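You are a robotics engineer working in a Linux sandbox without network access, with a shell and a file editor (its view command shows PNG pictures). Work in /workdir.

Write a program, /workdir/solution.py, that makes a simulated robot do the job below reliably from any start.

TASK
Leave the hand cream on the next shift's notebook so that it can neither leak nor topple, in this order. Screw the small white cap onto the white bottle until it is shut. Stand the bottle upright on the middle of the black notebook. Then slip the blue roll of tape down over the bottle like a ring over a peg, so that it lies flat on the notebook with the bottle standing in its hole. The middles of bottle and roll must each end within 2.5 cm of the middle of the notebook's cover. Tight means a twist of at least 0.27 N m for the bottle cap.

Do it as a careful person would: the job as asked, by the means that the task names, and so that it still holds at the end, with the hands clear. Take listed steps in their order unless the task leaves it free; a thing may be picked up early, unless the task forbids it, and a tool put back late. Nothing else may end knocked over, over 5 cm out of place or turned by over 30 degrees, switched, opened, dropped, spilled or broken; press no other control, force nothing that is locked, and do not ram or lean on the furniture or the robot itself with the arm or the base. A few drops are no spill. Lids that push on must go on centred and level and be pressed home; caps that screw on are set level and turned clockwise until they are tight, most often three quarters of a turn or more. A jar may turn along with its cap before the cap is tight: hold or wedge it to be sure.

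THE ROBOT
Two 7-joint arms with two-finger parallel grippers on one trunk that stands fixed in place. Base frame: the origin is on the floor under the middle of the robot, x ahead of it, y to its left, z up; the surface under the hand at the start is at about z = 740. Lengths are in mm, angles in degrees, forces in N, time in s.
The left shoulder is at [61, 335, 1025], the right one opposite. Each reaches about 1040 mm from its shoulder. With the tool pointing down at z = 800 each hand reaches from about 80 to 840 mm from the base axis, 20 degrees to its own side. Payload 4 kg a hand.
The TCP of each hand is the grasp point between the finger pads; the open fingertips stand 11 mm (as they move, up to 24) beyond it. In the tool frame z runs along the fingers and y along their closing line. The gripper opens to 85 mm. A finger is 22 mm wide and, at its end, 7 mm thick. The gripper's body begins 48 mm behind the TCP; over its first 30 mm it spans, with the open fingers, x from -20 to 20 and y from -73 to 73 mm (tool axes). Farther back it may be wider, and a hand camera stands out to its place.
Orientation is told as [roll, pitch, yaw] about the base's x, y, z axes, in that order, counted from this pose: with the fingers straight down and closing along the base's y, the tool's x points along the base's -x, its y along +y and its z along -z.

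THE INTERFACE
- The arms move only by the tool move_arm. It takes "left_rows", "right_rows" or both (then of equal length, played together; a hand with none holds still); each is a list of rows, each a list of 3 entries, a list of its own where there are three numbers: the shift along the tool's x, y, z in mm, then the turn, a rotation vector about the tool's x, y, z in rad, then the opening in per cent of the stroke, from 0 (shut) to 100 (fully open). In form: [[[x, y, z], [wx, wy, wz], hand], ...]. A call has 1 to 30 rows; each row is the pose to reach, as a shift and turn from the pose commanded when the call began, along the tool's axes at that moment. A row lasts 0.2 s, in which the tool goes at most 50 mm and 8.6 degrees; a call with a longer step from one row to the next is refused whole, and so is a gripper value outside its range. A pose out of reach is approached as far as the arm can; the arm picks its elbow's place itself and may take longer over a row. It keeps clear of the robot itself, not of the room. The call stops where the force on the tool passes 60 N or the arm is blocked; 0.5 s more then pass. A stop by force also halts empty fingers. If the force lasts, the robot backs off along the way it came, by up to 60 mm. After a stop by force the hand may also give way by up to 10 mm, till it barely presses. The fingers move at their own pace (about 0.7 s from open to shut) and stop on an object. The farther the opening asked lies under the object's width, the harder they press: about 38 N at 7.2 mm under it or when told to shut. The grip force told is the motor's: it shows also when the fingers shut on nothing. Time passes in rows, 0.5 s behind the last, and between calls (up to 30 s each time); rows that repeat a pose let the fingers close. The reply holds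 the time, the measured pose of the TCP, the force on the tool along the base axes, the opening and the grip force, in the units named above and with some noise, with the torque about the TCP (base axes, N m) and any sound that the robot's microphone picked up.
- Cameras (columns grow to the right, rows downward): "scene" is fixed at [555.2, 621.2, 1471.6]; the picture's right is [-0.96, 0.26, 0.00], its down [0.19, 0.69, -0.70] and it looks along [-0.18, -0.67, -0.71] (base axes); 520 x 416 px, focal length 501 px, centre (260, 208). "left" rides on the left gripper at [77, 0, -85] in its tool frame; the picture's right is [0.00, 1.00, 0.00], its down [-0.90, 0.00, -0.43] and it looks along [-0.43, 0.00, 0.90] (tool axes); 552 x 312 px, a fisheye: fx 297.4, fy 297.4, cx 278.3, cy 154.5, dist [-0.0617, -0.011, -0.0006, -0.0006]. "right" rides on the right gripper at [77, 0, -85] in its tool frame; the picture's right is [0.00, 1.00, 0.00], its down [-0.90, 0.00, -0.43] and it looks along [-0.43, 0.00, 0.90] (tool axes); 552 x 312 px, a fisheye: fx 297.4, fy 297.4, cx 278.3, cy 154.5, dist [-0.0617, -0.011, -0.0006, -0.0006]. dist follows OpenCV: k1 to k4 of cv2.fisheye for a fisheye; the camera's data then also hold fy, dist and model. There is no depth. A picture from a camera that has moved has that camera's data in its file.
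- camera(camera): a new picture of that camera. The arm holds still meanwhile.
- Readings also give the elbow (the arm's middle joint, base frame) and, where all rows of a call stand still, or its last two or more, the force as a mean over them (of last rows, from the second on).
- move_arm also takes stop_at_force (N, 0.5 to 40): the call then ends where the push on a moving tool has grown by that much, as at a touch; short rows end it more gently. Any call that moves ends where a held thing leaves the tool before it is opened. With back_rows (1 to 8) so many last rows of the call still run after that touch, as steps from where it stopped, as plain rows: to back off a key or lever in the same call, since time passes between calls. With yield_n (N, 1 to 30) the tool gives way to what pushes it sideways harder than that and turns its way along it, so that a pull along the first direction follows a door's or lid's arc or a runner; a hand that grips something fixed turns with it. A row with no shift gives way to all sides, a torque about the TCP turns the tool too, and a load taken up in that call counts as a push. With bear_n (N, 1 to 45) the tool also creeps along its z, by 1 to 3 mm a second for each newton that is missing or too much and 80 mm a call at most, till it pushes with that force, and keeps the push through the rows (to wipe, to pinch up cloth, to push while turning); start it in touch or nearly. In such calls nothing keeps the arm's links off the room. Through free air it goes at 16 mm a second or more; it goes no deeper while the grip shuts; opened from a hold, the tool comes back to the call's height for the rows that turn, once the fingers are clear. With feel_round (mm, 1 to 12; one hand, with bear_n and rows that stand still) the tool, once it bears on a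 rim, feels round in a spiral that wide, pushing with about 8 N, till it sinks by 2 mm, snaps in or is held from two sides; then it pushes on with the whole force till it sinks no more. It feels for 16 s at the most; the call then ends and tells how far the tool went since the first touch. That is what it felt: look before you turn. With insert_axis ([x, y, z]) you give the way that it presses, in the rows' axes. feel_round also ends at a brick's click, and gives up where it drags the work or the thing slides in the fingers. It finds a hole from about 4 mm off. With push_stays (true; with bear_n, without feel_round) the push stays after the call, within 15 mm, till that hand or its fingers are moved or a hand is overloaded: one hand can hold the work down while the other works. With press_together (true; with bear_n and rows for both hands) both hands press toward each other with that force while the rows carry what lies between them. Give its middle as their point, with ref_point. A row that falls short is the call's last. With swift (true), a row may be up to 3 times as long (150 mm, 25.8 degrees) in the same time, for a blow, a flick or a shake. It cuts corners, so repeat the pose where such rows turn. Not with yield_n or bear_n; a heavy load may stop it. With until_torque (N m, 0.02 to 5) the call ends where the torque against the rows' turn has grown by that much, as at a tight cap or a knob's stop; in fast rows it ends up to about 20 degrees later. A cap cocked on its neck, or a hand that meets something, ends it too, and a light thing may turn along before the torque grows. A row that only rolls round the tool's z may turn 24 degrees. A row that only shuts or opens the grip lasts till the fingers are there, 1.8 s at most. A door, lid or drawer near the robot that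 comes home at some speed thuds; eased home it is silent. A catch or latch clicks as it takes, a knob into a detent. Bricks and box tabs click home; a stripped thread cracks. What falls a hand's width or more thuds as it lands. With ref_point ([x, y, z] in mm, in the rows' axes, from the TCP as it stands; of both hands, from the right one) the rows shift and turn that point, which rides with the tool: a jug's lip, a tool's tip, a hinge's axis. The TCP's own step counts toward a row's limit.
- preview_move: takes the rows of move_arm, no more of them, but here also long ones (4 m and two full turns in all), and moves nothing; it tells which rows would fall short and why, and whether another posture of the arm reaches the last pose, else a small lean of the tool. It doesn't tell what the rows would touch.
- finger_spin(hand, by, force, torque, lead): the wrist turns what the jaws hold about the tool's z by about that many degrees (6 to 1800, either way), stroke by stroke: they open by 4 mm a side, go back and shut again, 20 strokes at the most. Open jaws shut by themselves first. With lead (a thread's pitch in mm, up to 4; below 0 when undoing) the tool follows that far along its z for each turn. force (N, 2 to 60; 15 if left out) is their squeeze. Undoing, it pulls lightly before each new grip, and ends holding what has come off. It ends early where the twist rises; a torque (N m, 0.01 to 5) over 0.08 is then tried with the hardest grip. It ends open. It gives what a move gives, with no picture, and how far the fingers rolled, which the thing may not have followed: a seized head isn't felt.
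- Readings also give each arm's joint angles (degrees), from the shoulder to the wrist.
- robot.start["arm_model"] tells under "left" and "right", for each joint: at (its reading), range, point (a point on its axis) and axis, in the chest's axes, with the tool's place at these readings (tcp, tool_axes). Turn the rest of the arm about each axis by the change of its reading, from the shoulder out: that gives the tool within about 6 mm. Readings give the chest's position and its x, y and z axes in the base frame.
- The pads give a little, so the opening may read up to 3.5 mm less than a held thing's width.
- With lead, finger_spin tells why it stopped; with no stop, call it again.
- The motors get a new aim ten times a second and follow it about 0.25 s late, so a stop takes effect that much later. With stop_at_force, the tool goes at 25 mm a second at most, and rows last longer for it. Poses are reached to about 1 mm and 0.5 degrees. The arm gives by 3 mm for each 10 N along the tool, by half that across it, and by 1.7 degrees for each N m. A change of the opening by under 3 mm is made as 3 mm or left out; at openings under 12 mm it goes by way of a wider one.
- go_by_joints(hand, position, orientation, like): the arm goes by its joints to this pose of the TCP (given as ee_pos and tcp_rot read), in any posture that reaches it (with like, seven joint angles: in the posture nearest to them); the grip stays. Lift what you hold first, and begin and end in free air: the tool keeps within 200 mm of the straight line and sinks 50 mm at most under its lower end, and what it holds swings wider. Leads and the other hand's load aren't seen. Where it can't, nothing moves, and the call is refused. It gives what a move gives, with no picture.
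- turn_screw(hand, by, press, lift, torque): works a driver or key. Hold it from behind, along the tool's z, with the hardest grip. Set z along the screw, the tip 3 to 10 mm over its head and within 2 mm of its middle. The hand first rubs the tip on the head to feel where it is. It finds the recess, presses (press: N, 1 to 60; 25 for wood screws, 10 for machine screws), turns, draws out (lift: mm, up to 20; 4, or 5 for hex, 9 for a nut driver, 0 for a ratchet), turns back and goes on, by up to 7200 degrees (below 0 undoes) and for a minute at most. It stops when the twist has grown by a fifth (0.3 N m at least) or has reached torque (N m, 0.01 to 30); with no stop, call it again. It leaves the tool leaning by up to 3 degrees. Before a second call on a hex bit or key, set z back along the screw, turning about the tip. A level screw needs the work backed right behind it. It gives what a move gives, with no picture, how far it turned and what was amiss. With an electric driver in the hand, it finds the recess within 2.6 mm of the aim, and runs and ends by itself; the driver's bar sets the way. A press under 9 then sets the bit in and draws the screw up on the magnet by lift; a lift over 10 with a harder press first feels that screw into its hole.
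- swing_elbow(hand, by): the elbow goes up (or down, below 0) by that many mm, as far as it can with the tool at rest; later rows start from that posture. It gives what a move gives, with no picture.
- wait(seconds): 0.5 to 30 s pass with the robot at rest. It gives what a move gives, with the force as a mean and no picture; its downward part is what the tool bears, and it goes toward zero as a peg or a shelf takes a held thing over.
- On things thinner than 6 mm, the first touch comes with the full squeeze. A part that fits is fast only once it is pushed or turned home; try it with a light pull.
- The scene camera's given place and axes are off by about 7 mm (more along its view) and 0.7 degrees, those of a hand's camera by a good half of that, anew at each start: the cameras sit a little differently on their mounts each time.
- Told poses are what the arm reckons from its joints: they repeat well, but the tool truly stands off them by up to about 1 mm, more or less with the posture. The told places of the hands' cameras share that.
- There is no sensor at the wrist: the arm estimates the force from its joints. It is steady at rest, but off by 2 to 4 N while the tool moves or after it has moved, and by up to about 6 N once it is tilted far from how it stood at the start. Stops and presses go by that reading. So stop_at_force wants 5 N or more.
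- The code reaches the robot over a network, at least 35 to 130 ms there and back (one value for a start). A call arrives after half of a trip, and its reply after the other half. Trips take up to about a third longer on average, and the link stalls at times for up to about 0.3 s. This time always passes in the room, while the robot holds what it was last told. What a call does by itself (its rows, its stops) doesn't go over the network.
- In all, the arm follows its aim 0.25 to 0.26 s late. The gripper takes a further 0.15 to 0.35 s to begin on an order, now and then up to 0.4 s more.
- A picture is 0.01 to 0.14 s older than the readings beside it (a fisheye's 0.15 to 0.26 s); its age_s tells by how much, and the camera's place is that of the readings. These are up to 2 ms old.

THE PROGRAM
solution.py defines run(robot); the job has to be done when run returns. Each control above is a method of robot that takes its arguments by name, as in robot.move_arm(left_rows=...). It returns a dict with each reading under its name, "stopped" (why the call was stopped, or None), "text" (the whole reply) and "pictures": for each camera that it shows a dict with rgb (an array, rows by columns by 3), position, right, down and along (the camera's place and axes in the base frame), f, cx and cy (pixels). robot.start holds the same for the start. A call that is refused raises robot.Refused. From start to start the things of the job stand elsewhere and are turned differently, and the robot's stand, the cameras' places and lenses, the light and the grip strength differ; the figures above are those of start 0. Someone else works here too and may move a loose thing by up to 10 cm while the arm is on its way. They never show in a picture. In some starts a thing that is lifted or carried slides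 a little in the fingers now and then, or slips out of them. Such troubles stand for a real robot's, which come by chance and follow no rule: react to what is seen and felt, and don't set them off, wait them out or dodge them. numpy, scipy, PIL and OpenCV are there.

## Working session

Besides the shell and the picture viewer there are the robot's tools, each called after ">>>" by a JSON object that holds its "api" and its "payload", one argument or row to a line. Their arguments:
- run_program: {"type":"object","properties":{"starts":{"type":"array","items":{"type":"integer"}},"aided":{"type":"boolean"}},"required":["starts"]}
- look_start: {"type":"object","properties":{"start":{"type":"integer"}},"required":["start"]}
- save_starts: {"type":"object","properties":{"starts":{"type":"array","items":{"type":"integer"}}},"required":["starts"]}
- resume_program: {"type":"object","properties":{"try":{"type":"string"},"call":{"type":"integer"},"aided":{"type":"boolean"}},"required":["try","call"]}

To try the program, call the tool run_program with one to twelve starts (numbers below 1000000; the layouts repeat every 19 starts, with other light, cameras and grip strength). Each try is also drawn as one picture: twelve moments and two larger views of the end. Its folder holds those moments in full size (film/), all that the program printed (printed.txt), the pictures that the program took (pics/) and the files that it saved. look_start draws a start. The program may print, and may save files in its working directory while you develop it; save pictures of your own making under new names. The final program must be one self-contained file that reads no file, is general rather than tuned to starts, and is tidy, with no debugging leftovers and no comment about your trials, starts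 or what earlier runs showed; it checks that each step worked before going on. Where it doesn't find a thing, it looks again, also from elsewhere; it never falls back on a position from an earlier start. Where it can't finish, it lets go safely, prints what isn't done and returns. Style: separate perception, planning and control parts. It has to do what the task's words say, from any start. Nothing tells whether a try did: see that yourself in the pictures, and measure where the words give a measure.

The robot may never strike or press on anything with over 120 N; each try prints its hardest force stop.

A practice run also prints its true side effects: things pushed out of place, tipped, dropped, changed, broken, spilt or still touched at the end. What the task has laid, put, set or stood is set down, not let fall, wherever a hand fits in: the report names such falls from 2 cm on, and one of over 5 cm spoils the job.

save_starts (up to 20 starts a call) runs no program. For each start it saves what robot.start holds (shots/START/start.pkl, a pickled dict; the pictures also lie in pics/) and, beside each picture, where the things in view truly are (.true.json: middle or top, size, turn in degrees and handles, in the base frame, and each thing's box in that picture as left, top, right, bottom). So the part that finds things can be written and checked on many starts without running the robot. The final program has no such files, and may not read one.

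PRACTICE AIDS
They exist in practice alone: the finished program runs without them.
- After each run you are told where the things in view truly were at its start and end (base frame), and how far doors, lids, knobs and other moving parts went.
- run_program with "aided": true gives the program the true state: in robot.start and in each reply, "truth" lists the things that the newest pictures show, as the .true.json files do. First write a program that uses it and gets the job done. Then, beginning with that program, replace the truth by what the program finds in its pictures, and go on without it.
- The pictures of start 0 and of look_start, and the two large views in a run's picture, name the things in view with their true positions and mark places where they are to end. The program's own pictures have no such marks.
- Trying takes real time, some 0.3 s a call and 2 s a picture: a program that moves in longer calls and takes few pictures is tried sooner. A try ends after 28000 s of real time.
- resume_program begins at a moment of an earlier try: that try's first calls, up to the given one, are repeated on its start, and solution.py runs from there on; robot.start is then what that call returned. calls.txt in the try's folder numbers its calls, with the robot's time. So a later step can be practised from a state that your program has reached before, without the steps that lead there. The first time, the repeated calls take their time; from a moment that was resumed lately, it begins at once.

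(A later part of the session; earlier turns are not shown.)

```bash
cd /workdir/dev; ls -la . src; cat src/0_head.py
```

```text
.:
total 68
drwxr-xr-x 3 agent agent 4096 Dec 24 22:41 .
drwxr-xr-x 7 agent agent 4096 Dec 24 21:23 ..
-rw-r--r-- 1 agent agent 1198 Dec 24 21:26 cam.py
-rw-r--r-- 1 agent agent 1524 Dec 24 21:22 exp1.py
-rw-r--r-- 1 agent agent 1657 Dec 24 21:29 exp2.py
-rw-r--r-- 1 agent agent 1004 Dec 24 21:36 exp3.py
-rw-r--r-- 1 agent agent  748 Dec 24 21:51 exp4.py
-rw-r--r-- 1 agent agent 8034 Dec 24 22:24 job_aided.py
-rw-r--r-- 1 agent agent 1671 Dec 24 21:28 kin0.py
-rw-r--r-- 1 agent agent 3316 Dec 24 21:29 lib0.py
-rw-r--r-- 1 agent agent  157 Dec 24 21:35 log.sh
-rw-r--r-- 1 agent agent  352 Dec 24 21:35 show.py
drwxr-xr-x 2 agent agent 4096 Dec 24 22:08 src
-rw-r--r-- 1 agent agent  707 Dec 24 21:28 t1.py
-rw-r--r-- 1 agent agent 1454 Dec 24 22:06 tplan.py
-rw-r--r-- 1 agent agent  498 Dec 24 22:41 troute.py

src:
total 40
drwxr-xr-x 2 agent agent  4096 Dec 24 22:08 .
drwxr-xr-x 3 agent agent  4096 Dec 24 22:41 ..
-rw-r--r-- 1 agent agent  4006 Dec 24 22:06 0_head.py
-rw-r--r-- 1 agent agent 16828 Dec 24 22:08 2_plan.py
-rw-r--r-- 1 agent agent  5324 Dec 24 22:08 3_control.py
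"""Cap the hand cream, stand it on the notebook and slip the roll of tape over it.

The right hand holds the bottle from the side while the left hand screws the cap on
from above.  The right hand then stands the bottle on the notebook and lays the roll,
which it holds by its wall, around it.  Things are found with the hands' cameras.

Lengths are in mm, angles in degrees, forces in N and torques in N m; places are in
the base frame.
"""
import math
from dataclasses import dataclass, field, replace

import cv2
import numpy as np
from scipy.optimize import least_squares
from scipy.spatial.transform import Rotation

# ----------------------------------------------------------------------------------
# The things, and geometry shared by all parts
# ----------------------------------------------------------------------------------

TABLE_Z = 740.0
CAP_RADIUS, CAP_HEIGHT = 15.0, 14.0
BOTTLE_RADIUS, BODY_HEIGHT = 19.0, 62.0
NECK_RADIUS, NECK_HEIGHT, CAPPED_HEIGHT = 12.5, 83.0, 86.7
ROLL_RADIUS, HOLE_RADIUS, ROLL_HEIGHT = 56.0, 38.0, 25.0
BOOK_SIZE, BOOK_HEIGHT = np.array([155.0, 210.0]), 13.0

UP = np.array([0.0, 0.0, 1.0])
FINGERS_DOWN = np.diag([-1.0, 1.0, -1.0])


class Unfinished(Exception):
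    """The job cannot be taken any further."""


class Setback(Exception):
    """A step went wrong in a way that is worth another look and another attempt."""


def heading(azimuth):
    return np.array([math.cos(math.radians(azimuth)), math.sin(math.radians(azimuth)), 0.0])


def at_height(point, z):
    return np.array([point[0], point[1], z], float)


def distance(a, b):
    """How far apart two points are, seen from above."""
    return math.hypot(a[0] - b[0], a[1] - b[1])


def tool_axes(roll_pitch_yaw):
    return Rotation.from_euler("xyz", roll_pitch_yaw, degrees=True).as_matrix() @ FINGERS_DOWN


def fingertip_reach(gap):
    """How far the fingertips stand beyond the TCP at this opening."""
    return float(np.interp(gap, [18, 30, 40, 60, 85], [24.5, 23.7, 22.8, 19.3, 11.2]))


@dataclass(frozen=True)
class Pose:
    """A tool pose with level jaws.

    The fingers point toward `azimuth`, `dip` below the horizontal, with the camera on
    top; when they point straight down the camera is on the side of `azimuth`.
    """
    point: np.ndarray
    azimuth: float
    dip: float = 90.0

    @property
    def axes(self):
        return tool_axes([0.0, 90.0 - self.dip, self.azimuth - 180.0])

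    def shifted(self, shift):
        return replace(self, point=self.point + shift)

    def at_height(self, z):
        return replace(self, point=at_height(self.point, z))

    def drawn_back(self, length):
        return self.shifted(-length * self.axes[:, 2])

    def turned(self, angle):
        return replace(self, azimuth=self.azimuth + angle)

    def toward(self, other, share):
        turn = (other.azimuth - self.azimuth + 180.0) % 360.0 - 180.0
        return Pose(self.point + share * (other.point - self.point),
                    self.azimuth + share * turn, self.dip + share * (other.dip - self.dip))


@dataclass
class Scene:
    """What is known of the table; `places` holds the middle of each thing's foot."""
    near_edge: float = -math.inf
    wall: float = math.inf
    places: dict = field(default_factory=dict)
    book_turn: float = 0.0
    capped: bool = False

    def on_book(self, point, margin=0.0):
        if "notebook" not in self.places:
            return False
        return bool(self.beyond_book(np.array([point]))[0] <= margin)

    def beyond_book(self, points):
        """How far each point lies outside the notebook's outline, seen from above."""
        sides = np.array([heading(self.book_turn)[:2], heading(self.book_turn + 90.0)[:2]])
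        over = np.abs((points[:, :2] - self.places["notebook"][:2]) @ sides.T) - BOOK_SIZE / 2
        return np.linalg.norm(np.maximum(over, 0.0), axis=1) + np.minimum(over.max(axis=1), 0.0)

    def surface(self, point):
        return TABLE_Z + (BOOK_HEIGHT if self.on_book(point) else 0.0)
```

```bash
cd /workdir/dev; cat src/2_plan.py
```

```text
# ----------------------------------------------------------------------------------
# Planning
# ----------------------------------------------------------------------------------

SIDE_DIP = 22.0         # flat enough for the capping hand, steep enough to clear the table
SIDE_GRIP_HEIGHT = 48.0
SIDE_GRIP_DEPTH = 8.0   # the bottle's axis lies this far beyond the TCP
SIDE_APPROACH = 95.0
ROLL_DIP = 45.0         # the lean keeps the hand's linkage off the bottle
ROLL_GRIP_HEIGHT = 27.5
ROLL_GRIP_AHEAD = 8.0   # the roll's middle, from the TCP: along the fingers' heading
ROLL_GRIP_ASIDE = 45.0  # and across it
ROLL_APPROACH = 70.0
STROKE = (15.0, -45.0)  # the capping hand's azimuth, from the holding hand's, in one stroke
JOINT_MARGIN = 12.0
THING_SIZES = {"cap": (CAP_RADIUS, CAP_HEIGHT), "bottle": (BOTTLE_RADIUS, CAPPED_HEIGHT),
               "roll": (ROLL_RADIUS, ROLL_HEIGHT)}


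def hand_balls(gap):
    """Balls (x, y, z, radius in the tool frame) that cover a hand and its wrist."""
    half, back = gap / 2.0, fingertip_reach(gap) - 24.5
    balls = [(0, 0, -70, 24), (0, 0, -125, 42), (0, 0, -165, 44), (0, 0, -210, 46),
             (0, 0, -260, 48), (-42, 0, -97, 20), (-42, 0, -113, 20), (80, 0, -98, 28)]
    for side in (-1, 1):
        balls += [(0, side * (half + 4), 13 + back, 11), (0, side * (half + 5), back - 5, 12),
                  (0, side * (half + 13), back - 24, 17), (0, side * (half / 2 + 36), -45, 17),
                  (0, side * (half / 12 + 54), -66, 17), (0, side * 25, -82, 22),
                  (58, side * 30, -165, 28)]
    return np.array(balls, float)


def ball_gap(a, b):
    apart = np.linalg.norm(a[:, None, :3] - b[None, :, :3], axis=2)
    return float((apart - a[:, None, 3] - b[None, :, 3]).min())


class Chain:
    """The kinematics of one arm."""

    DOWN_POSTURE = np.array([0.0, 40.0, -22.0, 90.0, 20.0, 60.0, 0.0])
    SIDE_POSTURE = np.array([0.0, 55.0, -18.0, 105.0, 70.0, -50.0, 0.0])
    SOLVED_JOINTS = [0, 1, 3, 4, 5, 6]

    def __init__(self, model, chest):
        self.zero = np.array(model["at"])
        self.points = np.array(model["point"]) + chest
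        self.axes = np.array(model["axis"])
        self.axes /= np.linalg.norm(self.axes, axis=1, keepdims=True)
        self.tcp = np.array(model["tcp"]) + chest
        self.tool = np.array(model["tool_axes"]).T
        self.low, self.high = np.array(model["range"]).T

    def forward(self, joints):
        """The TCP, the tool's axes, and a point and the axis of each joint."""
        turns = Rotation.from_rotvec(self.axes * np.radians(joints - self.zero)[:, None])
        turn, shift, points, axes = np.eye(3), np.zeros(3), [], []
        for point, axis, own in zip(self.points, self.axes, turns.as_matrix()):
            points.append(turn @ point + shift)
            axes.append(turn @ axis)
            shift = shift + turn @ (point - own @ point)
            turn = turn @ own
        return turn @ self.tcp + shift, turn @ self.tool, np.array(points), np.array(axes)

    def solve(self, pose, seed=None):
        """Elbow-up joint angles that reach the pose, or None."""
        if seed is None:
            seed = self.DOWN_POSTURE if pose.dip > 80.0 else self.SIDE_POSTURE
        joints, goal = np.array(seed, float), pose.axes
        for _ in range(40):
            tcp, tool, points, axes = self.forward(joints)
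            error = np.r_[(pose.point - tcp) / 300.0,
                          Rotation.from_matrix(goal @ tool.T).as_rotvec()]
            if np.linalg.norm(error) < 2e-3:
                return (joints + 180.0) % 360.0 - 180.0
            rates = np.c_[np.cross(axes, tcp - points) / 300.0, axes][self.SOLVED_JOINTS]
            step = np.linalg.solve(rates @ rates.T + 2e-3 * np.eye(6), rates @ error)
            step[:-1] *= min(1.0, 0.4 / (np.abs(step[:-1]).max() + 1e-9))
            joints[self.SOLVED_JOINTS] += np.degrees(step)
        return None

    def margin(self, joints):
        """How far a posture is from the joints' ends, a straight elbow and a straight wrist."""
        if joints is None:
            return -math.inf
        ends = np.minimum(joints - self.low, self.high - joints).min()
        return min(ends, joints[3] - 12.0, abs(joints[5]) - 8.0, 95.0 - joints[1])

    def balls(self, joints, gap):
        """Balls that cover the hand, followed by those that cover the arm."""
        tcp, tool, points, _ = self.forward(joints)
        hand = hand_balls(gap)
        hand[:, :3] = tcp + hand[:, :3] @ tool.T
        links = np.r_[np.linspace(points[5], points[3], 6), np.linspace(points[3], points[1], 7)]
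        return np.r_[hand, np.c_[links, np.full(len(links), 55.0)]]


class Planner:
    """Chooses poses that the arms reach with ease, and ways that touch nothing."""

    def __init__(self, chains, scene):
        self.chains, self.scene = chains, scene

    def clearance(self, balls, spare=(), other=None):
        """The least gap to the wall, the trunk, the other arm and the things not spared."""
        centres, radii = balls[:, :3], balls[:, 3]
        gaps = [(self.scene.wall - centres[:, 0] - radii).min(),
                (np.linalg.norm(centres[:, :2], axis=1) - 80.0 - radii).min()]
        for name, place in self.scene.places.items():
            if name in spare:
                continue
            if name == "notebook":
                aside, height = self.scene.beyond_book(centres), BOOK_HEIGHT
            else:
                radius, height = THING_SIZES[name]
                aside = np.linalg.norm(centres[:, :2] - place[:2], axis=1) - radius
            above = centres[:, 2] - place[2] - height
            gaps.append((np.hypot(np.maximum(aside, 0.0), np.maximum(above, 0.0)) - radii).min())
        if other is not None:
            gaps.append(ball_gap(balls, other) - 10.0)
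        return min(gaps)

    def ease(self, hand, poses, gap, spare=(), other=None):
        """A mark for a run of poses, from 0 (barely possible) to 1; below 0 they won't do."""
        chain, joints, mark = self.chains[hand], None, 1.0
        for pose in poses:
            last, joints = joints, chain.solve(pose, joints)
            if joints is None or (last is not None and np.abs(joints - last).max() > 120.0):
                return -math.inf
            room = self.clearance(chain.balls(joints, gap), spare, other)
            mark = min(mark, (chain.margin(joints) - JOINT_MARGIN) / 20.0, (room - 4.0) / 12.0)
        return mark

    def route(self, hand, joints, goal, gap, other):
        """Postures that lead to the goal, straight in the joints if that is clear."""
        chain = self.chains[hand]
        end = chain.solve(goal)
        if chain.margin(end) < 3.0:
            raise Setback(f"the {hand} hand does not reach {goal.point.round()}")
        tcp, tool = chain.forward(joints)[:2]
        here = pose_of(tcp, tool)
        ways = [[]]
        for back, rise in ((0, 0), (0, 70), (0, 140), (100, 70), (100, 140), (200, 140), (0, 220)):
            top = max(tcp[2], goal.point[2]) + rise
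            raised = [pose.at_height(top).shifted([-back, 0.0, 0.0]) for pose in (here, goal)]
            ways.append([chain.solve(raised[0], joints), chain.solve(raised[1], end)])
        floor = min(tcp[2], goal.point[2]) - 25.0

        def room(posture):
            balls = chain.balls(posture, gap)
            return min(self.clearance(balls, other=other), 25.0 + balls[0, 2] - floor)

        needed = min(25.0, room(joints) - 2.0, room(end) - 2.0)
        for vias in ways:
            if any(via is None or (via < chain.low).any() or (via > chain.high).any() for via in vias):
                continue
            stops = [joints, *vias, end]
            legs = list(zip(stops, stops[1:]))
            if all(room(posture) >= needed for a, b in legs for posture in np.linspace(a, b, 12)):
                return [posture for a, b in legs for posture in hops(a, b)]
        raise Setback(f"the {hand} hand has no clear way to {goal.point.round()}")

    def viewpoint(self, target, height, other, azimuths=(80, 50, 20, 110, 350, 140, 180)):
        """A pose of the left hand `height` over the target, or as near as there is room."""
        for standoff in (0, 50, 100, 170, 250, 330):
            for azimuth in azimuths:
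                point = target + (height + 0.3 * standoff) * UP + standoff * heading(azimuth)
                pose = Pose(point, azimuth)
                if self.ease("left", [pose], 85.0, other=other) > 0.2:
                    return pose
        raise Setback(f"the left hand has no view of {target.round()}")

    def cap_grip(self, other):
        """How the left hand takes the cap, or None if it cannot."""
        point = self.scene.places["cap"] + (fingertip_reach(2 * CAP_RADIUS) + 1.5) * UP
        options = []
        for azimuth in range(-100, 181, 20):
            pose = Pose(point, azimuth)
            run = [pose.shifted(rise * UP) for rise in (0, 50, 110)]
            spare = ("cap", "notebook") if self.scene.on_book(point) else ("cap",)
            mark = self.ease("left", run, 48.0, spare, other)
            options.append((mark, mark - abs(azimuth - 70) / 400.0, pose))
        return best(options)

    def side_grips(self, foot):
        """(mark, pose) for each way the right hand can hold a bottle standing there."""
        grips = []
        for azimuth in range(10, 141, 10):
            pose = side_grip(foot, azimuth)
            back = pose.drawn_back(SIDE_APPROACH)
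            run = [pose, back, back.shifted(60.0 * UP)]
            grips.append((self.ease("right", run, 85.0, spare=("bottle",)), pose))
        return [(mark, pose) for mark, pose in grips if mark >= 0.0]

    def capping_ease(self, foot, hold):
        """A mark for how well the left hand can fetch the cap and screw it on there."""
        over = Pose(foot + 100.0 * UP, hold.azimuth)
        run = [over.turned(STROKE[1]), over.turned(STROKE[0]), over.shifted(90.0 * UP)]
        mark = self.ease("left", run, 40.0, spare=("bottle",))
        if mark < 0.0:
            return mark
        left, right = self.chains["left"], self.chains["right"]
        holder = right.balls(right.solve(hold), 2 * BOTTLE_RADIUS)
        links = len(hand_balls(0.0))
        mark = min(mark, ball_gap(left.balls(left.solve(over), 40.0), holder[links:]) / 40.0 - 1.0)
        moved = replace(self.scene, places={**self.scene.places, "bottle": foot})
        if mark >= 0.0 and Planner(self.chains, moved).cap_grip(holder) is None:
            return -1.0
        return mark

    def bottle_grip(self):
        """How the right hand takes the bottle: if possible so that it can be capped there."""
        foot = self.scene.places["bottle"]
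        grips = sorted(self.side_grips(foot), key=lambda grip: abs(grip[1].azimuth - 75) / 200 - grip[0])
        if not grips:
            raise Setback("the right hand cannot take the bottle where it stands")
        if not self.scene.capped:
            for _, pose in grips:
                if self.capping_ease(foot, pose) >= 0.0:
                    return pose
        return grips[0][1]

    def capping_place(self, hold, other):
        """The nearest free place, and the hold there, at which the bottle can be capped."""
        here = self.scene.places["bottle"]
        spots = [np.array([x, y, TABLE_Z])
                 for x in np.arange(self.scene.near_edge + 120.0, self.scene.wall - 130.0, 40.0)
                 for y in np.arange(0.0, 420.0, 40.0)]
        for foot in sorted(spots, key=lambda spot: distance(spot, here)):
            if not self.is_free(foot):
                continue
            for azimuth in (80, 60, 100):
                pose = side_grip(foot, azimuth)
                if (self.ease("right", [pose], 85.0, spare=("bottle",)) >= 0.5
                        and self.capping_ease(foot, pose) >= 0.3
                        and self.carry_ease(hold, pose, self.bottle_lift(here, foot), other) >= -0.3):
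                    return foot, pose
        raise Unfinished("there is no place at which both hands can work on the bottle")

    def is_free(self, foot):
        return not self.scene.on_book(foot, BOTTLE_RADIUS + 25.0) and all(
            distance(foot, self.scene.places[name]) > THING_SIZES[name][0] + BOTTLE_RADIUS + 50.0
            for name in ("cap", "roll") if name in self.scene.places)

    def bottle_lift(self, start, end):
        """The height of the bottle's foot at which it passes over what lies on its way."""
        way = np.linspace(start, end, 30)
        top = max(start[2], end[2])
        for name, place in self.scene.places.items():
            if name == "notebook":
                near, height = self.scene.beyond_book(way).min(), BOOK_HEIGHT
            else:
                radius, height = THING_SIZES[name]
                near = np.linalg.norm(way[:, :2] - place[:2], axis=1).min() - radius
            if name != "bottle" and near < BOTTLE_RADIUS + 40.0:
                top = max(top, place[2] + height)
        return top + 18.0

    def carry_ease(self, start, end, foot_z, other):
        z = side_grip(at_height(end.point, foot_z), 0.0).point[2]
        run = [start.toward(end, share).at_height(z) for share in np.linspace(0.0, 1.0, 8)]
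        return self.ease("right", run, 2 * BOTTLE_RADIUS, ("bottle",), other)

    def bottle_placing(self, hold, foot):
        """How the right hand stands the bottle that it holds on this place."""
        lift = self.bottle_lift(self.scene.places["bottle"], foot)
        options = []
        for mark, pose in self.side_grips(foot):
            mark = min(mark, self.carry_ease(hold, pose, lift, None) + 0.3)
            options.append((mark, mark - abs(pose.azimuth - hold.azimuth) / 200.0, pose))
        pose = best(options)
        if pose is None:
            raise Unfinished("the right hand cannot stand the bottle on the notebook")
        return pose

    def roll_holds(self, foot, side, spare):
        """(mark, pose) for each way the right hand can hold a roll lying there."""
        holds = []
        for azimuth in range(0, 151, 15):
            pose = roll_grip(foot, azimuth, side)
            run = [pose.drawn_back(ROLL_APPROACH), pose, pose.shifted(120.0 * UP)]
            holds.append((self.ease("right", run, 45.0, spare), pose))
        return [(mark, pose) for mark, pose in holds if mark >= 0.0]

    def roll_transfer(self):
        """The roll's side of the hand, the pose that takes it and the one that lays it down."""
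        roll, bottle = self.scene.places["roll"], self.scene.places["bottle"]
        under = ("notebook",) if self.scene.on_book(roll, ROLL_RADIUS) else ()
        options = []
        for side in (1, -1):
            takes = self.roll_holds(roll, side, ("roll", *under))
            lays = self.roll_holds(bottle, side, ("roll", "bottle", "notebook"))
            for take_mark, take in takes:
                for lay_mark, lay in lays:
                    mark = min(take_mark, lay_mark)
                    turn = abs(take.azimuth - lay.azimuth) + abs(lay.azimuth - 80.0)
                    options.append((mark - turn / 300.0, side, take, lay))
        for _, side, take, lay in sorted(options, key=lambda option: -option[0]):
            z = lay.point[2] + CAPPED_HEIGHT + 15.0
            run = [take.toward(lay, share).at_height(z) for share in np.linspace(0.0, 1.0, 8)]
            if self.ease("right", run, 20.0, ("roll", "bottle")) >= -0.3:
                return side, take, lay
        raise Setback("the right hand cannot bring the roll to the bottle")


def best(options):
    """The best liked of the (mark, liking, pose) options that will do, or None."""
    possible = [option for option in options if option[0] >= 0.0]
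    return max(possible, key=lambda option: option[1])[2] if possible else None


def hops(start, end):
    """A move by the joints, cut into pieces short enough to keep to the checked way."""
    count = math.ceil(max(np.abs(end - start)[:6].max() / 35.0, np.abs(end - start).max() / 130.0))
    return list(np.linspace(start, end, count + 1)[1:]) if np.abs(end - start).max() > 0.2 else []


def pose_of(tcp, tool):
    """The pose with level jaws that is nearest to these tool axes."""
    azimuth = math.degrees(math.atan2(tool[0, 1], -tool[1, 1]))
    dip = math.degrees(math.atan2(-tool[2, 2], tool[2, 0]))
    return Pose(np.array(tcp, float), azimuth, dip)


def side_grip(foot, azimuth):
    return Pose(foot + SIDE_GRIP_HEIGHT * UP, azimuth, SIDE_DIP).drawn_back(SIDE_GRIP_DEPTH)


def roll_grip(foot, azimuth, side):
    """The hold on a roll's wall with the roll to the left (1) or right (-1) of the hand."""
    offset = ROLL_GRIP_AHEAD * heading(azimuth) + side * ROLL_GRIP_ASIDE * heading(azimuth + 90.0)
    return Pose(foot - offset + ROLL_GRIP_HEIGHT * UP, azimuth, ROLL_DIP)
```

```bash
cd /workdir/dev; cat src/3_control.py; cat job_aided.py
```

```text
# ----------------------------------------------------------------------------------
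# Control
# ----------------------------------------------------------------------------------

FULL_OPENING = 85.0
ROW_TIME = 0.2
MOST_ROWS = 30


class Rig:
    """The robot's calls, and its newest readings."""

    def __init__(self, robot):
        self.robot = robot
        self.readings = dict(robot.start)

    def call(self, name, **arguments):
        try:
            reply = getattr(self.robot, name)(**arguments)
        except self.robot.Refused as refusal:
            raise Setback(f"{name} was refused: {refusal}") from refusal
        self.readings.update(reply)
        return reply


class Arm:
    """One arm.  Rows count from the commanded pose, so that pose is kept track of here."""

    def __init__(self, rig, hand, chain):
        self.rig, self.hand, self.chain = rig, hand, chain
        self.opening = FULL_OPENING
        self.take_measured_pose()

    def reading(self, name):
        return np.array(self.rig.readings[f"{self.hand}_{name}"], float)

    @property
    def tcp(self):
        return self.reading("ee_pos")

    @property
    def axes(self):
        return tool_axes(self.reading("tcp_rot"))

    @property
    def joints(self):
        return self.reading("joint angles")

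    @property
    def gap(self):
        return float(self.reading("finger_gap"))

    @property
    def pose(self):
        return pose_of(self.aim_point, self.aim_axes)

    def balls(self):
        return self.chain.balls(self.joints, self.gap)

    def holds(self, least, most):
        """Whether the shut fingers have something of such a width between them."""
        return self.opening == 0.0 and least <= self.gap <= most

    def take_measured_pose(self):
        self.aim_point, self.aim_axes = self.tcp, self.axes

    def row(self, pose):
        shift = self.aim_axes.T @ (pose.point - self.aim_point)
        turn = Rotation.from_matrix(self.aim_axes.T @ pose.axes).as_rotvec()
        return [shift.tolist(), turn.tolist(), 100.0 * self.opening / FULL_OPENING]

    def still_row(self):
        return [[0.0] * 3, [0.0] * 3, 100.0 * self.opening / FULL_OPENING]

    def play(self, rows, **options):
        return self.rig.call("move_arm", **{f"{self.hand}_rows": rows}, **options)["stopped"]

    def follow(self, poses, **options):
        """Passes through the poses, one a row; returns why it was stopped, or None."""
        for first in range(0, len(poses), MOST_ROWS):
            part = poses[first:first + MOST_ROWS]
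            stopped = self.play([self.row(pose) for pose in part], **options)
            if stopped:
                self.take_measured_pose()
                return stopped
            self.aim_point, self.aim_axes = part[-1].point, part[-1].axes
        return None

    def line(self, goal, speed, turn_speed=28.0):
        """Poses along the straight line to the goal, starting and ending gently."""
        start = self.pose
        turn = Rotation.from_matrix(start.axes.T @ goal.axes).magnitude()
        duration = max(np.linalg.norm(goal.point - start.point) / speed, math.degrees(turn) / turn_speed)
        count = math.ceil(duration / ROW_TIME + 1e-6)
        steps = np.r_[0.4, np.ones(count), 0.4] if count > 2 else np.ones(count)
        return [start.toward(goal, share) for share in np.cumsum(steps) / steps.sum()]

    def glide(self, goal, speed=150.0):
        """Goes straight to the goal through free air."""
        stopped = self.follow(self.line(goal, speed) + [goal])
        if stopped:
            raise Setback(f"the {self.hand} hand was {stopped}")
        if np.linalg.norm(self.tcp - goal.point) > 8.0:
            raise Setback(f"the {self.hand} hand fell short of {goal.point.round()}")

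    def touch(self, goal, force=6.0, speed=12.0):
        """Creeps toward the goal; tells whether it met something on the way."""
        start = self.pose
        if self.follow(self.line(goal, speed), stop_at_force=force) is None:
            return False
        way = goal.point - start.point
        self.aim_point = start.point + way * ((self.tcp - start.point) @ way) / (way @ way)
        self.aim_axes = start.axes
        return True

    def by_joints(self, postures):
        for posture in postures:
            point, axes = self.chain.forward(posture)[:2]
            angles = Rotation.from_matrix(axes @ FINGERS_DOWN).as_euler("xyz", degrees=True)
            reply = self.rig.call("go_by_joints", hand=self.hand, position=point.tolist(),
                                  orientation=angles.tolist(), like=posture.tolist())
            self.aim_point, self.aim_axes = point, axes
            if reply["stopped"]:
                self.take_measured_pose()
                raise Setback(f"the {self.hand} hand was {reply['stopped']}")

    def set_opening(self, opening):
        self.opening = float(min(opening, FULL_OPENING))
        self.play([self.still_row()])

    def feel_round(self):
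        """Feels round on a rim until what the hand holds sinks over it."""
        self.play([self.still_row()] * 3, bear_n=8.0, feel_round=5.0)
        self.take_measured_pose()

    def twist(self):
        """The clockwise torque, seen from above, that acts on what this hand holds."""
        return -float(self.reading("moment")[2])

import pickle
NAMES={'hand cream bottle':'bottle','bottle cap':'cap','masking tape':'roll','notebook':'notebook'}
np.set_printoptions(precision=1,suppress=True)
class LogRig(Rig):
    def call(self,name,**a):
        r=super().call(name,**a)
        if name!='camera':
            h='left' if ('left_rows' in a or a.get('hand')=='left') else 'right'
            extra=[l for l in r['text'].split('\n') if not l.startswith(('left_','right_','chest','time','left joints','right joints','stopped'))]
            print(' ',name[:4],h[0],r.get('time'),r.get(h+'_ee_pos'),r.get(h+'_tcp_rot'),'F',r.get(h+'_wrist_force'),'gap',r.get(h+'_finger_gap'),'q',[round(v) for v in r.get(h+'_joint angles')],r['stopped'] or '',extra or '')
        T=self.truth()
        for n,t in T.items():
            o=getattr(self,'old',{}).get(n)
            if o and (np.abs(np.array(o['centre'])-t['centre']).max()>1.5 or abs(o['tilt']-t['tilt'])>1): print('      T',n,t['centre'],'tilt',t['tilt'],'yaw',t['yaw'])
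        self.old=T
        return r
    def truth(self): return {NAMES[t['name']]:t for t in self.readings['truth']}
class Job:
    def __init__(self,robot):
        self.rig=LogRig(robot); st=robot.start
        chains={h:Chain(st['arm_model'][h],np.array(st['chest position'])) for h in('left','right')}
        self.scene=Scene(); self.planner=Planner(chains,self.scene)
        self.left,self.right=Arm(self.rig,'left',chains['left']),Arm(self.rig,'right',chains['right'])
        self.shots=[]; self.known=self.rig.truth()
    def other(self,arm): return (self.right if arm is self.left else self.left).balls()
    def travel(self,arm,goal):
        arm.by_joints(self.planner.route(arm.hand,arm.joints,goal,arm.gap,self.other(arm)))
    def look(self,arm,tag,*names):
        hand=arm if isinstance(arm,str) else arm.hand
        r=self.rig.call('camera',camera=hand); self.known.update(self.rig.truth())
        self.shots.append(dict(tag=tag,hand=hand,pic=dict(r['pictures'][hand]),truth=dict(self.known),read={k:v for k,v in self.rig.readings.items() if k.startswith(('left_','right_','time'))}))
        print('look',tag)
        for n in names:
            t=self.known[n]; self.scene.places[n]=at_height(t['centre'],t['foot_top_z'][0])
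            if n=='notebook': self.scene.book_turn=t['yaw']
    def run(self):
        L,R,P,S=self.left,self.right,self.planner,self.scene
        S.wall=835 if self.known['cap']['centre'][0]>540 else 785; S.near_edge=S.wall-600
        self.travel(R,Pose(np.array([450,-350,1000.]),90,55))
        self.look(R,'survey_r','roll')
        self.travel(L,Pose(np.array([490,330,1040.]),80))
        self.look(L,'survey_l','cap','bottle','notebook')
        self.travel(L,Pose(np.array([490,90,1040.]),60))
        self.look(L,'survey_l2','cap','bottle','notebook')
        for az,off in ((180,0),(270,35),(0,-30),(80,0)):
            pose=Pose(S.places['cap']+125*UP+off*heading(az+90),az)
            if P.ease('left',[pose],85)<0: continue
            self.travel(L,pose); self.look(L,'calib','cap')
        for attempt in range(3):
            self.travel(L,P.viewpoint(S.places['bottle']+83*UP,100,R.balls())); self.look(L,'bottle_top','bottle')
            foot=S.places['bottle']; grip=P.bottle_grip(); back=grip.drawn_back(SIDE_APPROACH)
            other=R.chain.balls(R.chain.solve(grip),85)
            self.travel(L,P.viewpoint(S.places['bottle']+83*UP,130,other,(grip.azimuth,grip.azimuth-30,grip.azimuth-60,20)))
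            self.travel(R,back.shifted(60*UP)); R.glide(back)
            self.look(R,'bottle_pre_r'); self.look(L,'bottle_pre','bottle')
            if distance(foot,S.places['bottle'])<5:
                R.glide(grip.drawn_back(45),80); self.look(L,'bottle_near','bottle')
                if distance(foot,S.places['bottle'])<5: break
            R.glide(back); R.glide(back.shifted(60*UP))
        R.glide(grip,50); R.set_opening(0); self.look(L,'bottle_held','bottle'); self.look(R,'bottle_held_r')
        if P.capping_ease(foot,grip)<0:
            self.travel(L,Pose(np.array([450,430,1000.]),80))
            foot,grip=P.capping_place(grip,L.balls()); self.carry(foot,grip)
        over=Pose(foot+(83+65)*UP,grip.azimuth)
        self.travel(L,over); self.look(L,'mouth','bottle'); foot=S.places['bottle']
        for attempt in range(3):
            cap=S.places['cap']; cg=P.cap_grip(R.balls())
            self.travel(L,cg.shifted(110*UP)); L.set_opening(48); self.look(L,'cap_hover','cap')
            if distance(cap,S.places['cap'])>5: continue
            L.glide(cg.shifted(35*UP)); self.look(L,'cap_near','cap')
            if distance(cap,S.places['cap'])<5: break
            L.glide(cg.shifted(110*UP))
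        L.glide(cg.shifted(5*UP),60); L.touch(cg.shifted(-8*UP)); L.glide(L.pose.shifted(4.0*UP))
        L.set_opening(0); self.look(L,'cap_held')
        L.glide(cg.shifted(110*UP),100); del S.places['cap']
        over=Pose(foot+(83+25+30)*UP,grip.azimuth+STROKE[0])
        self.travel(L,over); self.look(L,'cap_over'); self.look(R,'cap_over_r')
        seat=over.at_height(foot[2]+100.7)
        L.glide(seat.shifted(12*UP),40); L.touch(seat.shifted(-4*UP),7)
        if L.tcp[2]>seat.point[2]+3.5: L.feel_round()
        seat=replace(seat,point=L.tcp); self.look(R,'seated_r'); total=0
        for k in range(9):
            L.set_opening(38); base=R.twist(); L.glide(seat.shifted(-total/360*3*UP)); L.set_opening(0); a=0
            while a<60 and R.twist()-base<0.45:
                d=3 if R.twist()-base>0.12 else 10 if total>=210 else 30; a+=d; total+=d
                L.glide(seat.turned(-a).shifted(-total/360*3*UP)); print('twist',total,round(R.twist()-base,2))
            if R.twist()-base>=0.45: break
        L.set_opening(50); self.look(R,'tight_r'); S.capped=True
        L.glide(L.pose.shifted(70*UP)); L.set_opening(85); self.look(L,'capped_top')
        self.travel(L,P.viewpoint(S.places['notebook'],230,R.balls())); self.look(L,'book','notebook')
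        foot=S.places['notebook']+13*UP; lay=P.bottle_placing(R.pose,foot)
        self.travel(L,Pose(np.array([480,max(foot[1],S.places['bottle'][1]-100)+220,1020.]),80))
        self.carry(foot,lay,True)
        R.set_opening(70); R.glide(R.pose.drawn_back(SIDE_APPROACH),80); self.look(R,'stood_r'); R.glide(R.pose.shifted(70*UP))
        self.look(L,'stood','bottle','notebook')
        for attempt in range(3):
            roll=S.places['roll']; side,take,lay=P.roll_transfer()
            self.travel(R,take.shifted(120*UP)); R.set_opening(45); self.look(R,'roll_hover','roll')
            if distance(roll,S.places['roll'])>5: continue
            R.glide(take.drawn_back(ROLL_APPROACH)); self.look(R,'roll_near','roll')
            if distance(roll,S.places['roll'])<5: break
            R.glide(take.shifted(120*UP))
        R.glide(take,50); R.set_opening(0); self.look(R,'roll_held')
        lay=lay.shifted(-side*8*heading(lay.azimuth+90)); z=lay.point[2]+CAPPED_HEIGHT+15
        R.glide(take.shifted(30*UP),60)
        R.glide(take.at_height(z),100); R.glide(lay.at_height(z),120)
        self.look(R,'roll_over'); self.look(L,'roll_over_l','bottle')
        R.glide(lay.shifted(8*UP),50); self.look(R,'roll_low'); R.touch(lay.shifted(-8*UP))
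        R.set_opening(R.gap+7); self.look(R,'roll_down'); R.glide(R.pose.drawn_back(ROLL_APPROACH),40); R.glide(R.pose.shifted(80*UP))
        self.look(R,'end_r'); self.look(L,'end')
    def carry(self,foot,lay,book=False):
        R,S=self.right,self.scene
        z=side_grip(at_height(foot,self.planner.bottle_lift(S.places['bottle'],foot)),0).point[2]
        R.glide(R.pose.at_height(z),50); R.glide(lay.at_height(z),90)
        self.look(R,'carry_r'); self.look(self.left,'carry_l',*(['notebook'] if book else []))
        R.glide(lay.shifted(6*UP),40); R.touch(lay.shifted(-8*UP)); S.places['bottle']=foot
def run(robot):
    job=Job(robot)
    try: job.run()
    except Exception as e:
        import traceback; print('FAILED',repr(e)); traceback.print_exc()
    pickle.dump(job.shots,open('shots.pkl','wb'))
```

```bash
cd /workdir/dev; cat cam.py tplan.py troute.py show.py log.sh; ls /workdir /workdir/runs; ls /workdir/runs/007_start1 /workdir/runs/007_start1/pics | head -70; cat /workdir/shots/0/pics/*left*.true.json | head -80
```

```text
import numpy as np, cv2, pickle
def project(c,P):
    P=np.asarray(P,float)-c['position']
    x,y,z=P@c['right'],P@c['down'],P@c['along']
    if c.get('model')=='fisheye':
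        r=np.hypot(x,y)+1e-9; t=np.arctan2(r,z); k=c['dist']
        td=t*(1+k[0]*t**2+k[1]*t**4+k[2]*t**6+k[3]*t**8)
        return np.stack([c['cx']+c['f']*td*x/r,c['cy']+c['fy']*td*y/r],-1)
    return np.stack([c['cx']+c['f']*x/z,c['cy']+c['f']*y/z],-1)
def rect(c,o,a,b,ra,rb,s=3,grid=10):
    u=np.arange(ra[0],ra[1],1/s); v=np.arange(rb[0],rb[1],1/s)
    P=np.array(o)+u[None,:,None]*np.array(a)+v[:,None,None]*np.array(b)
    m=project(c,P).astype(np.float32)
    im=cv2.remap(c['rgb'],m[...,0],m[...,1],cv2.INTER_CUBIC)
    if grid:
        for g in range(int(np.ceil(ra[0]/grid))*grid,int(ra[1]),grid):
            x=int((g-ra[0])*s); im[::4,x]=(255,0,0) if g%(5*grid)==0 else (0,200,0)
            if g%(2*grid)==0: cv2.putText(im,str(g),(x-8,10),0,0.33,(0,0,255),1)
        for g in range(int(np.ceil(rb[0]/grid))*grid,int(rb[1]),grid):
            y=int((g-rb[0])*s); im[y,::4]=(255,0,0) if g%(5*grid)==0 else (0,200,0)
            if g%(2*grid)==0: cv2.putText(im,str(g),(0,y+3),0,0.33,(0,0,255),1)
    return im
import pickle,json,glob,time,sys
exec(open('src/0_head.py').read()+open('src/2_plan.py').read())
np.set_printoptions(precision=0,suppress=True)
N={'hand cream bottle':'bottle','bottle cap':'cap','masking tape':'roll','notebook':'notebook'}
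def layout(s):
    st=pickle.load(open(f'../shots/{s}/start.pkl','rb')); T={}
    for f in glob.glob(f'../shots/{s}/pics/*.true.json'):
        for t in json.load(open(f))['things']: T[N[t['name']]]=t
    wall=835 if T['cap']['centre'][0]>540 else 785
    sc=Scene(wall-600,wall,{n:at_height(t['centre'],740) for n,t in T.items()},T['notebook']['yaw'])
    ch={h:Chain(st['arm_model'][h],np.array(st['chest position'])) for h in('left','right')}
    return st,sc,ch
if __name__=='__main__':
  for s in range(19):
    st,sc,ch=layout(s); P=Planner(ch,sc); t=time.time()
    foot=sc.places['bottle']; g=P.bottle_grip(); e=P.capping_ease(foot,g); out=f'{s} {foot[:2]} az{g.azimuth} e{e:.2f}'
    if e<0:
        foot,g=P.capping_place(g,None); sc.places['bottle']=foot; out+=f' -> {foot[:2]} az{g.azimuth}'
    c=P.cap_grip(ch['right'].balls(ch['right'].solve(g),38)); out+=f' cap az{c.azimuth}'
    del sc.places['cap']
    b=sc.places['notebook']+13*UP; p=P.bottle_placing(g,b); sc.places['bottle']=b; out+=f' book {b[:2]} az{p.azimuth}'
    side,take,lay=P.roll_transfer(); out+=f' roll {side} {take.azimuth} {lay.azimuth} {ch["right"].solve(take)} {ch["right"].solve(lay)}'
    print(out,f'{time.time()-t:.1f}s')
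exec(open('tplan.py').read().split("if __name__")[0])
for s in range(19):
    st,sc,ch=layout(s); sc.places={}; P=Planner(ch,sc)
    qL,qR=np.array(st['left_joint angles']),np.array(st['right_joint angles'])
    goal=Pose(np.array([450,-350,1000.]),90,55); e=ch['right'].solve(goal)
    o=ch['left'].balls(qL,85)
    print(s,qR,e,[round(P.clearance(ch['right'].balls(q,85),other=o)) for q in np.linspace(qR,e,8)],[round(ch['right'].forward(q)[0][0]) for q in np.linspace(qR,e,8)]) if s<4 else None
import sys,pickle
from PIL import Image
d=sys.argv[1]; names=sys.argv[2:]
ims=[Image.fromarray(pickle.load(open(f'{d}/{n}.pkl','rb'))['pic']['rgb']) for n in names]
cols=3; W=Image.new('RGB',(552*cols,312*((len(ims)+cols-1)//cols)))
for i,im in enumerate(ims):
    im.thumbnail((552,312)); W.paste(im,(552*(i%cols),312*(i//cols)))
W.save('/tmp/h.png')
sed -E "s/\[\"(left|right) joints allow[^\"]*\",? ?//; s/'size': \[[^]]*\], //g; s/'name': //g; s/the commanded pose.*//" $1/printed.txt | cut -c1-${2:-260}
/workdir:
dev
pics
runs
shots
solution.py
start0
tools_list.py

/workdir/runs:
002_start0
003_start17
004_start17
005_start17
006_start17
007_start0
007_start1
007_start11
007_start18
007_start6
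007_start7
/workdir/runs/007_start1:
calls.txt
film
film.png
pics
printed.txt
shots.pkl
solution.py

/workdir/runs/007_start1/pics:
000_left.json
000_left.png
000_right.json
000_right.png
000_scene.json
000_scene.png
008_right.json
008_right.png
013_left.json
013_left.png
015_left.json
015_left.png
020_left.json
020_left.png
023_left.json
023_left.png
026_left.json
026_left.png
028_left.json
028_left.png
031_left.json
031_left.png
037_right.json
037_right.png
038_left.json
038_left.png
040_left.json
040_left.png
044_left.json
044_left.png
045_right.json
045_right.png
051_right.json
051_right.png
052_left.json
052_left.png
059_left.json
059_left.png
063_left.json
063_left.png
066_left.json
066_left.png
072_left.json
072_left.png
079_left.json
079_left.png
080_right.json
080_right.png
084_right.json
084_right.png
127_right.json
127_right.png
130_left.json
130_left.png
135_left.json
135_left.png
142_right.json
142_right.png
143_left.json
143_left.png
{"time_s": 0.0, "things": [{"name": "hand cream bottle", "centre": [334.0, 25.0, 781.0], "size": [38.0, 38.0, 83.0], "yaw": 133.0, "tilt": 0, "foot_top_z": [740.0, 823.0], "box": [180, -95, 237, -46]}, {"name": "notebook", "centre": [646.0, -131.0, 746.0], "size": [155.0, 210.0, 13.0], "yaw": 56.0, "tilt": 0, "foot_top_z": [740.0, 753.0], "box": [80, 75, 198, 234]}, {"name": "masking tape", "centre": [345.0, -479.0, 752.0], "size": [112.0, 112.0, 25.0], "yaw": -162.0, "tilt": 0, "foot_top_z": [740.0, 765.0], "box": [-14, -9, 21, 60]}, {"name": "bottle cap", "centre": [510.0, 270.0, 747.0], "size": [30.0, 30.0, 14.0], "yaw": 90.0, "tilt": 0, "foot_top_z": [740.0, 754.0], "box": [394, 60, 419, 86]}]}
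```

View /workdir/start0/pics/000_scene.png

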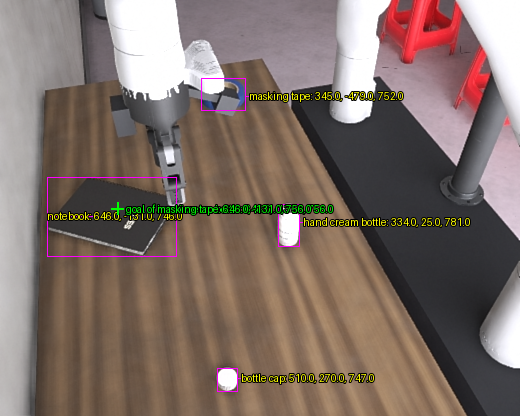

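```bash
cd /workdir/dev; cat > sheet.py <<'EOF'
import sys,pickle,numpy as np,cv2
from PIL import Image
def sheet(items,out='/tmp/h.png',cols=3,size=(552,312)):
    W=np.zeros((size[1]*((len(items)+cols-1)//cols),size[0]*cols,3),np.uint8)
    for i,(im,t) in enumerate(items):
        im=cv2.resize(np.ascontiguousarray(im),size) if im.shape[:2]!=size[::-1] else np.ascontiguousarray(im).copy()
        cv2.putText(im,t,(4,14),0,0.5,(255,0,0),1)
        W[size[1]*(i//cols):size[1]*(i//cols+1),size[0]*(i%cols):size[0]*(i%cols+1)]=im
    Image.fromarray(W).save(out)
if __name__=='__main__':
    S=pickle.load(open(f'../runs/{sys.argv[1]}/shots.pkl','rb')); a,b=int(sys.argv[2]),int(sys.argv[3])
    sheet([(s['pic']['rgb'],f"{i} {s['tag']}") for i,s in list(enumerate(S))[a:b]],sys.argv[4] if len(sys.argv)>4 else '/tmp/h.png')
EOF
python sheet.py 007_start6 0 15 /tmp/h1.png; python sheet.py 007_start6 15 33 /tmp/h2.png
```

```text
(no output)
```

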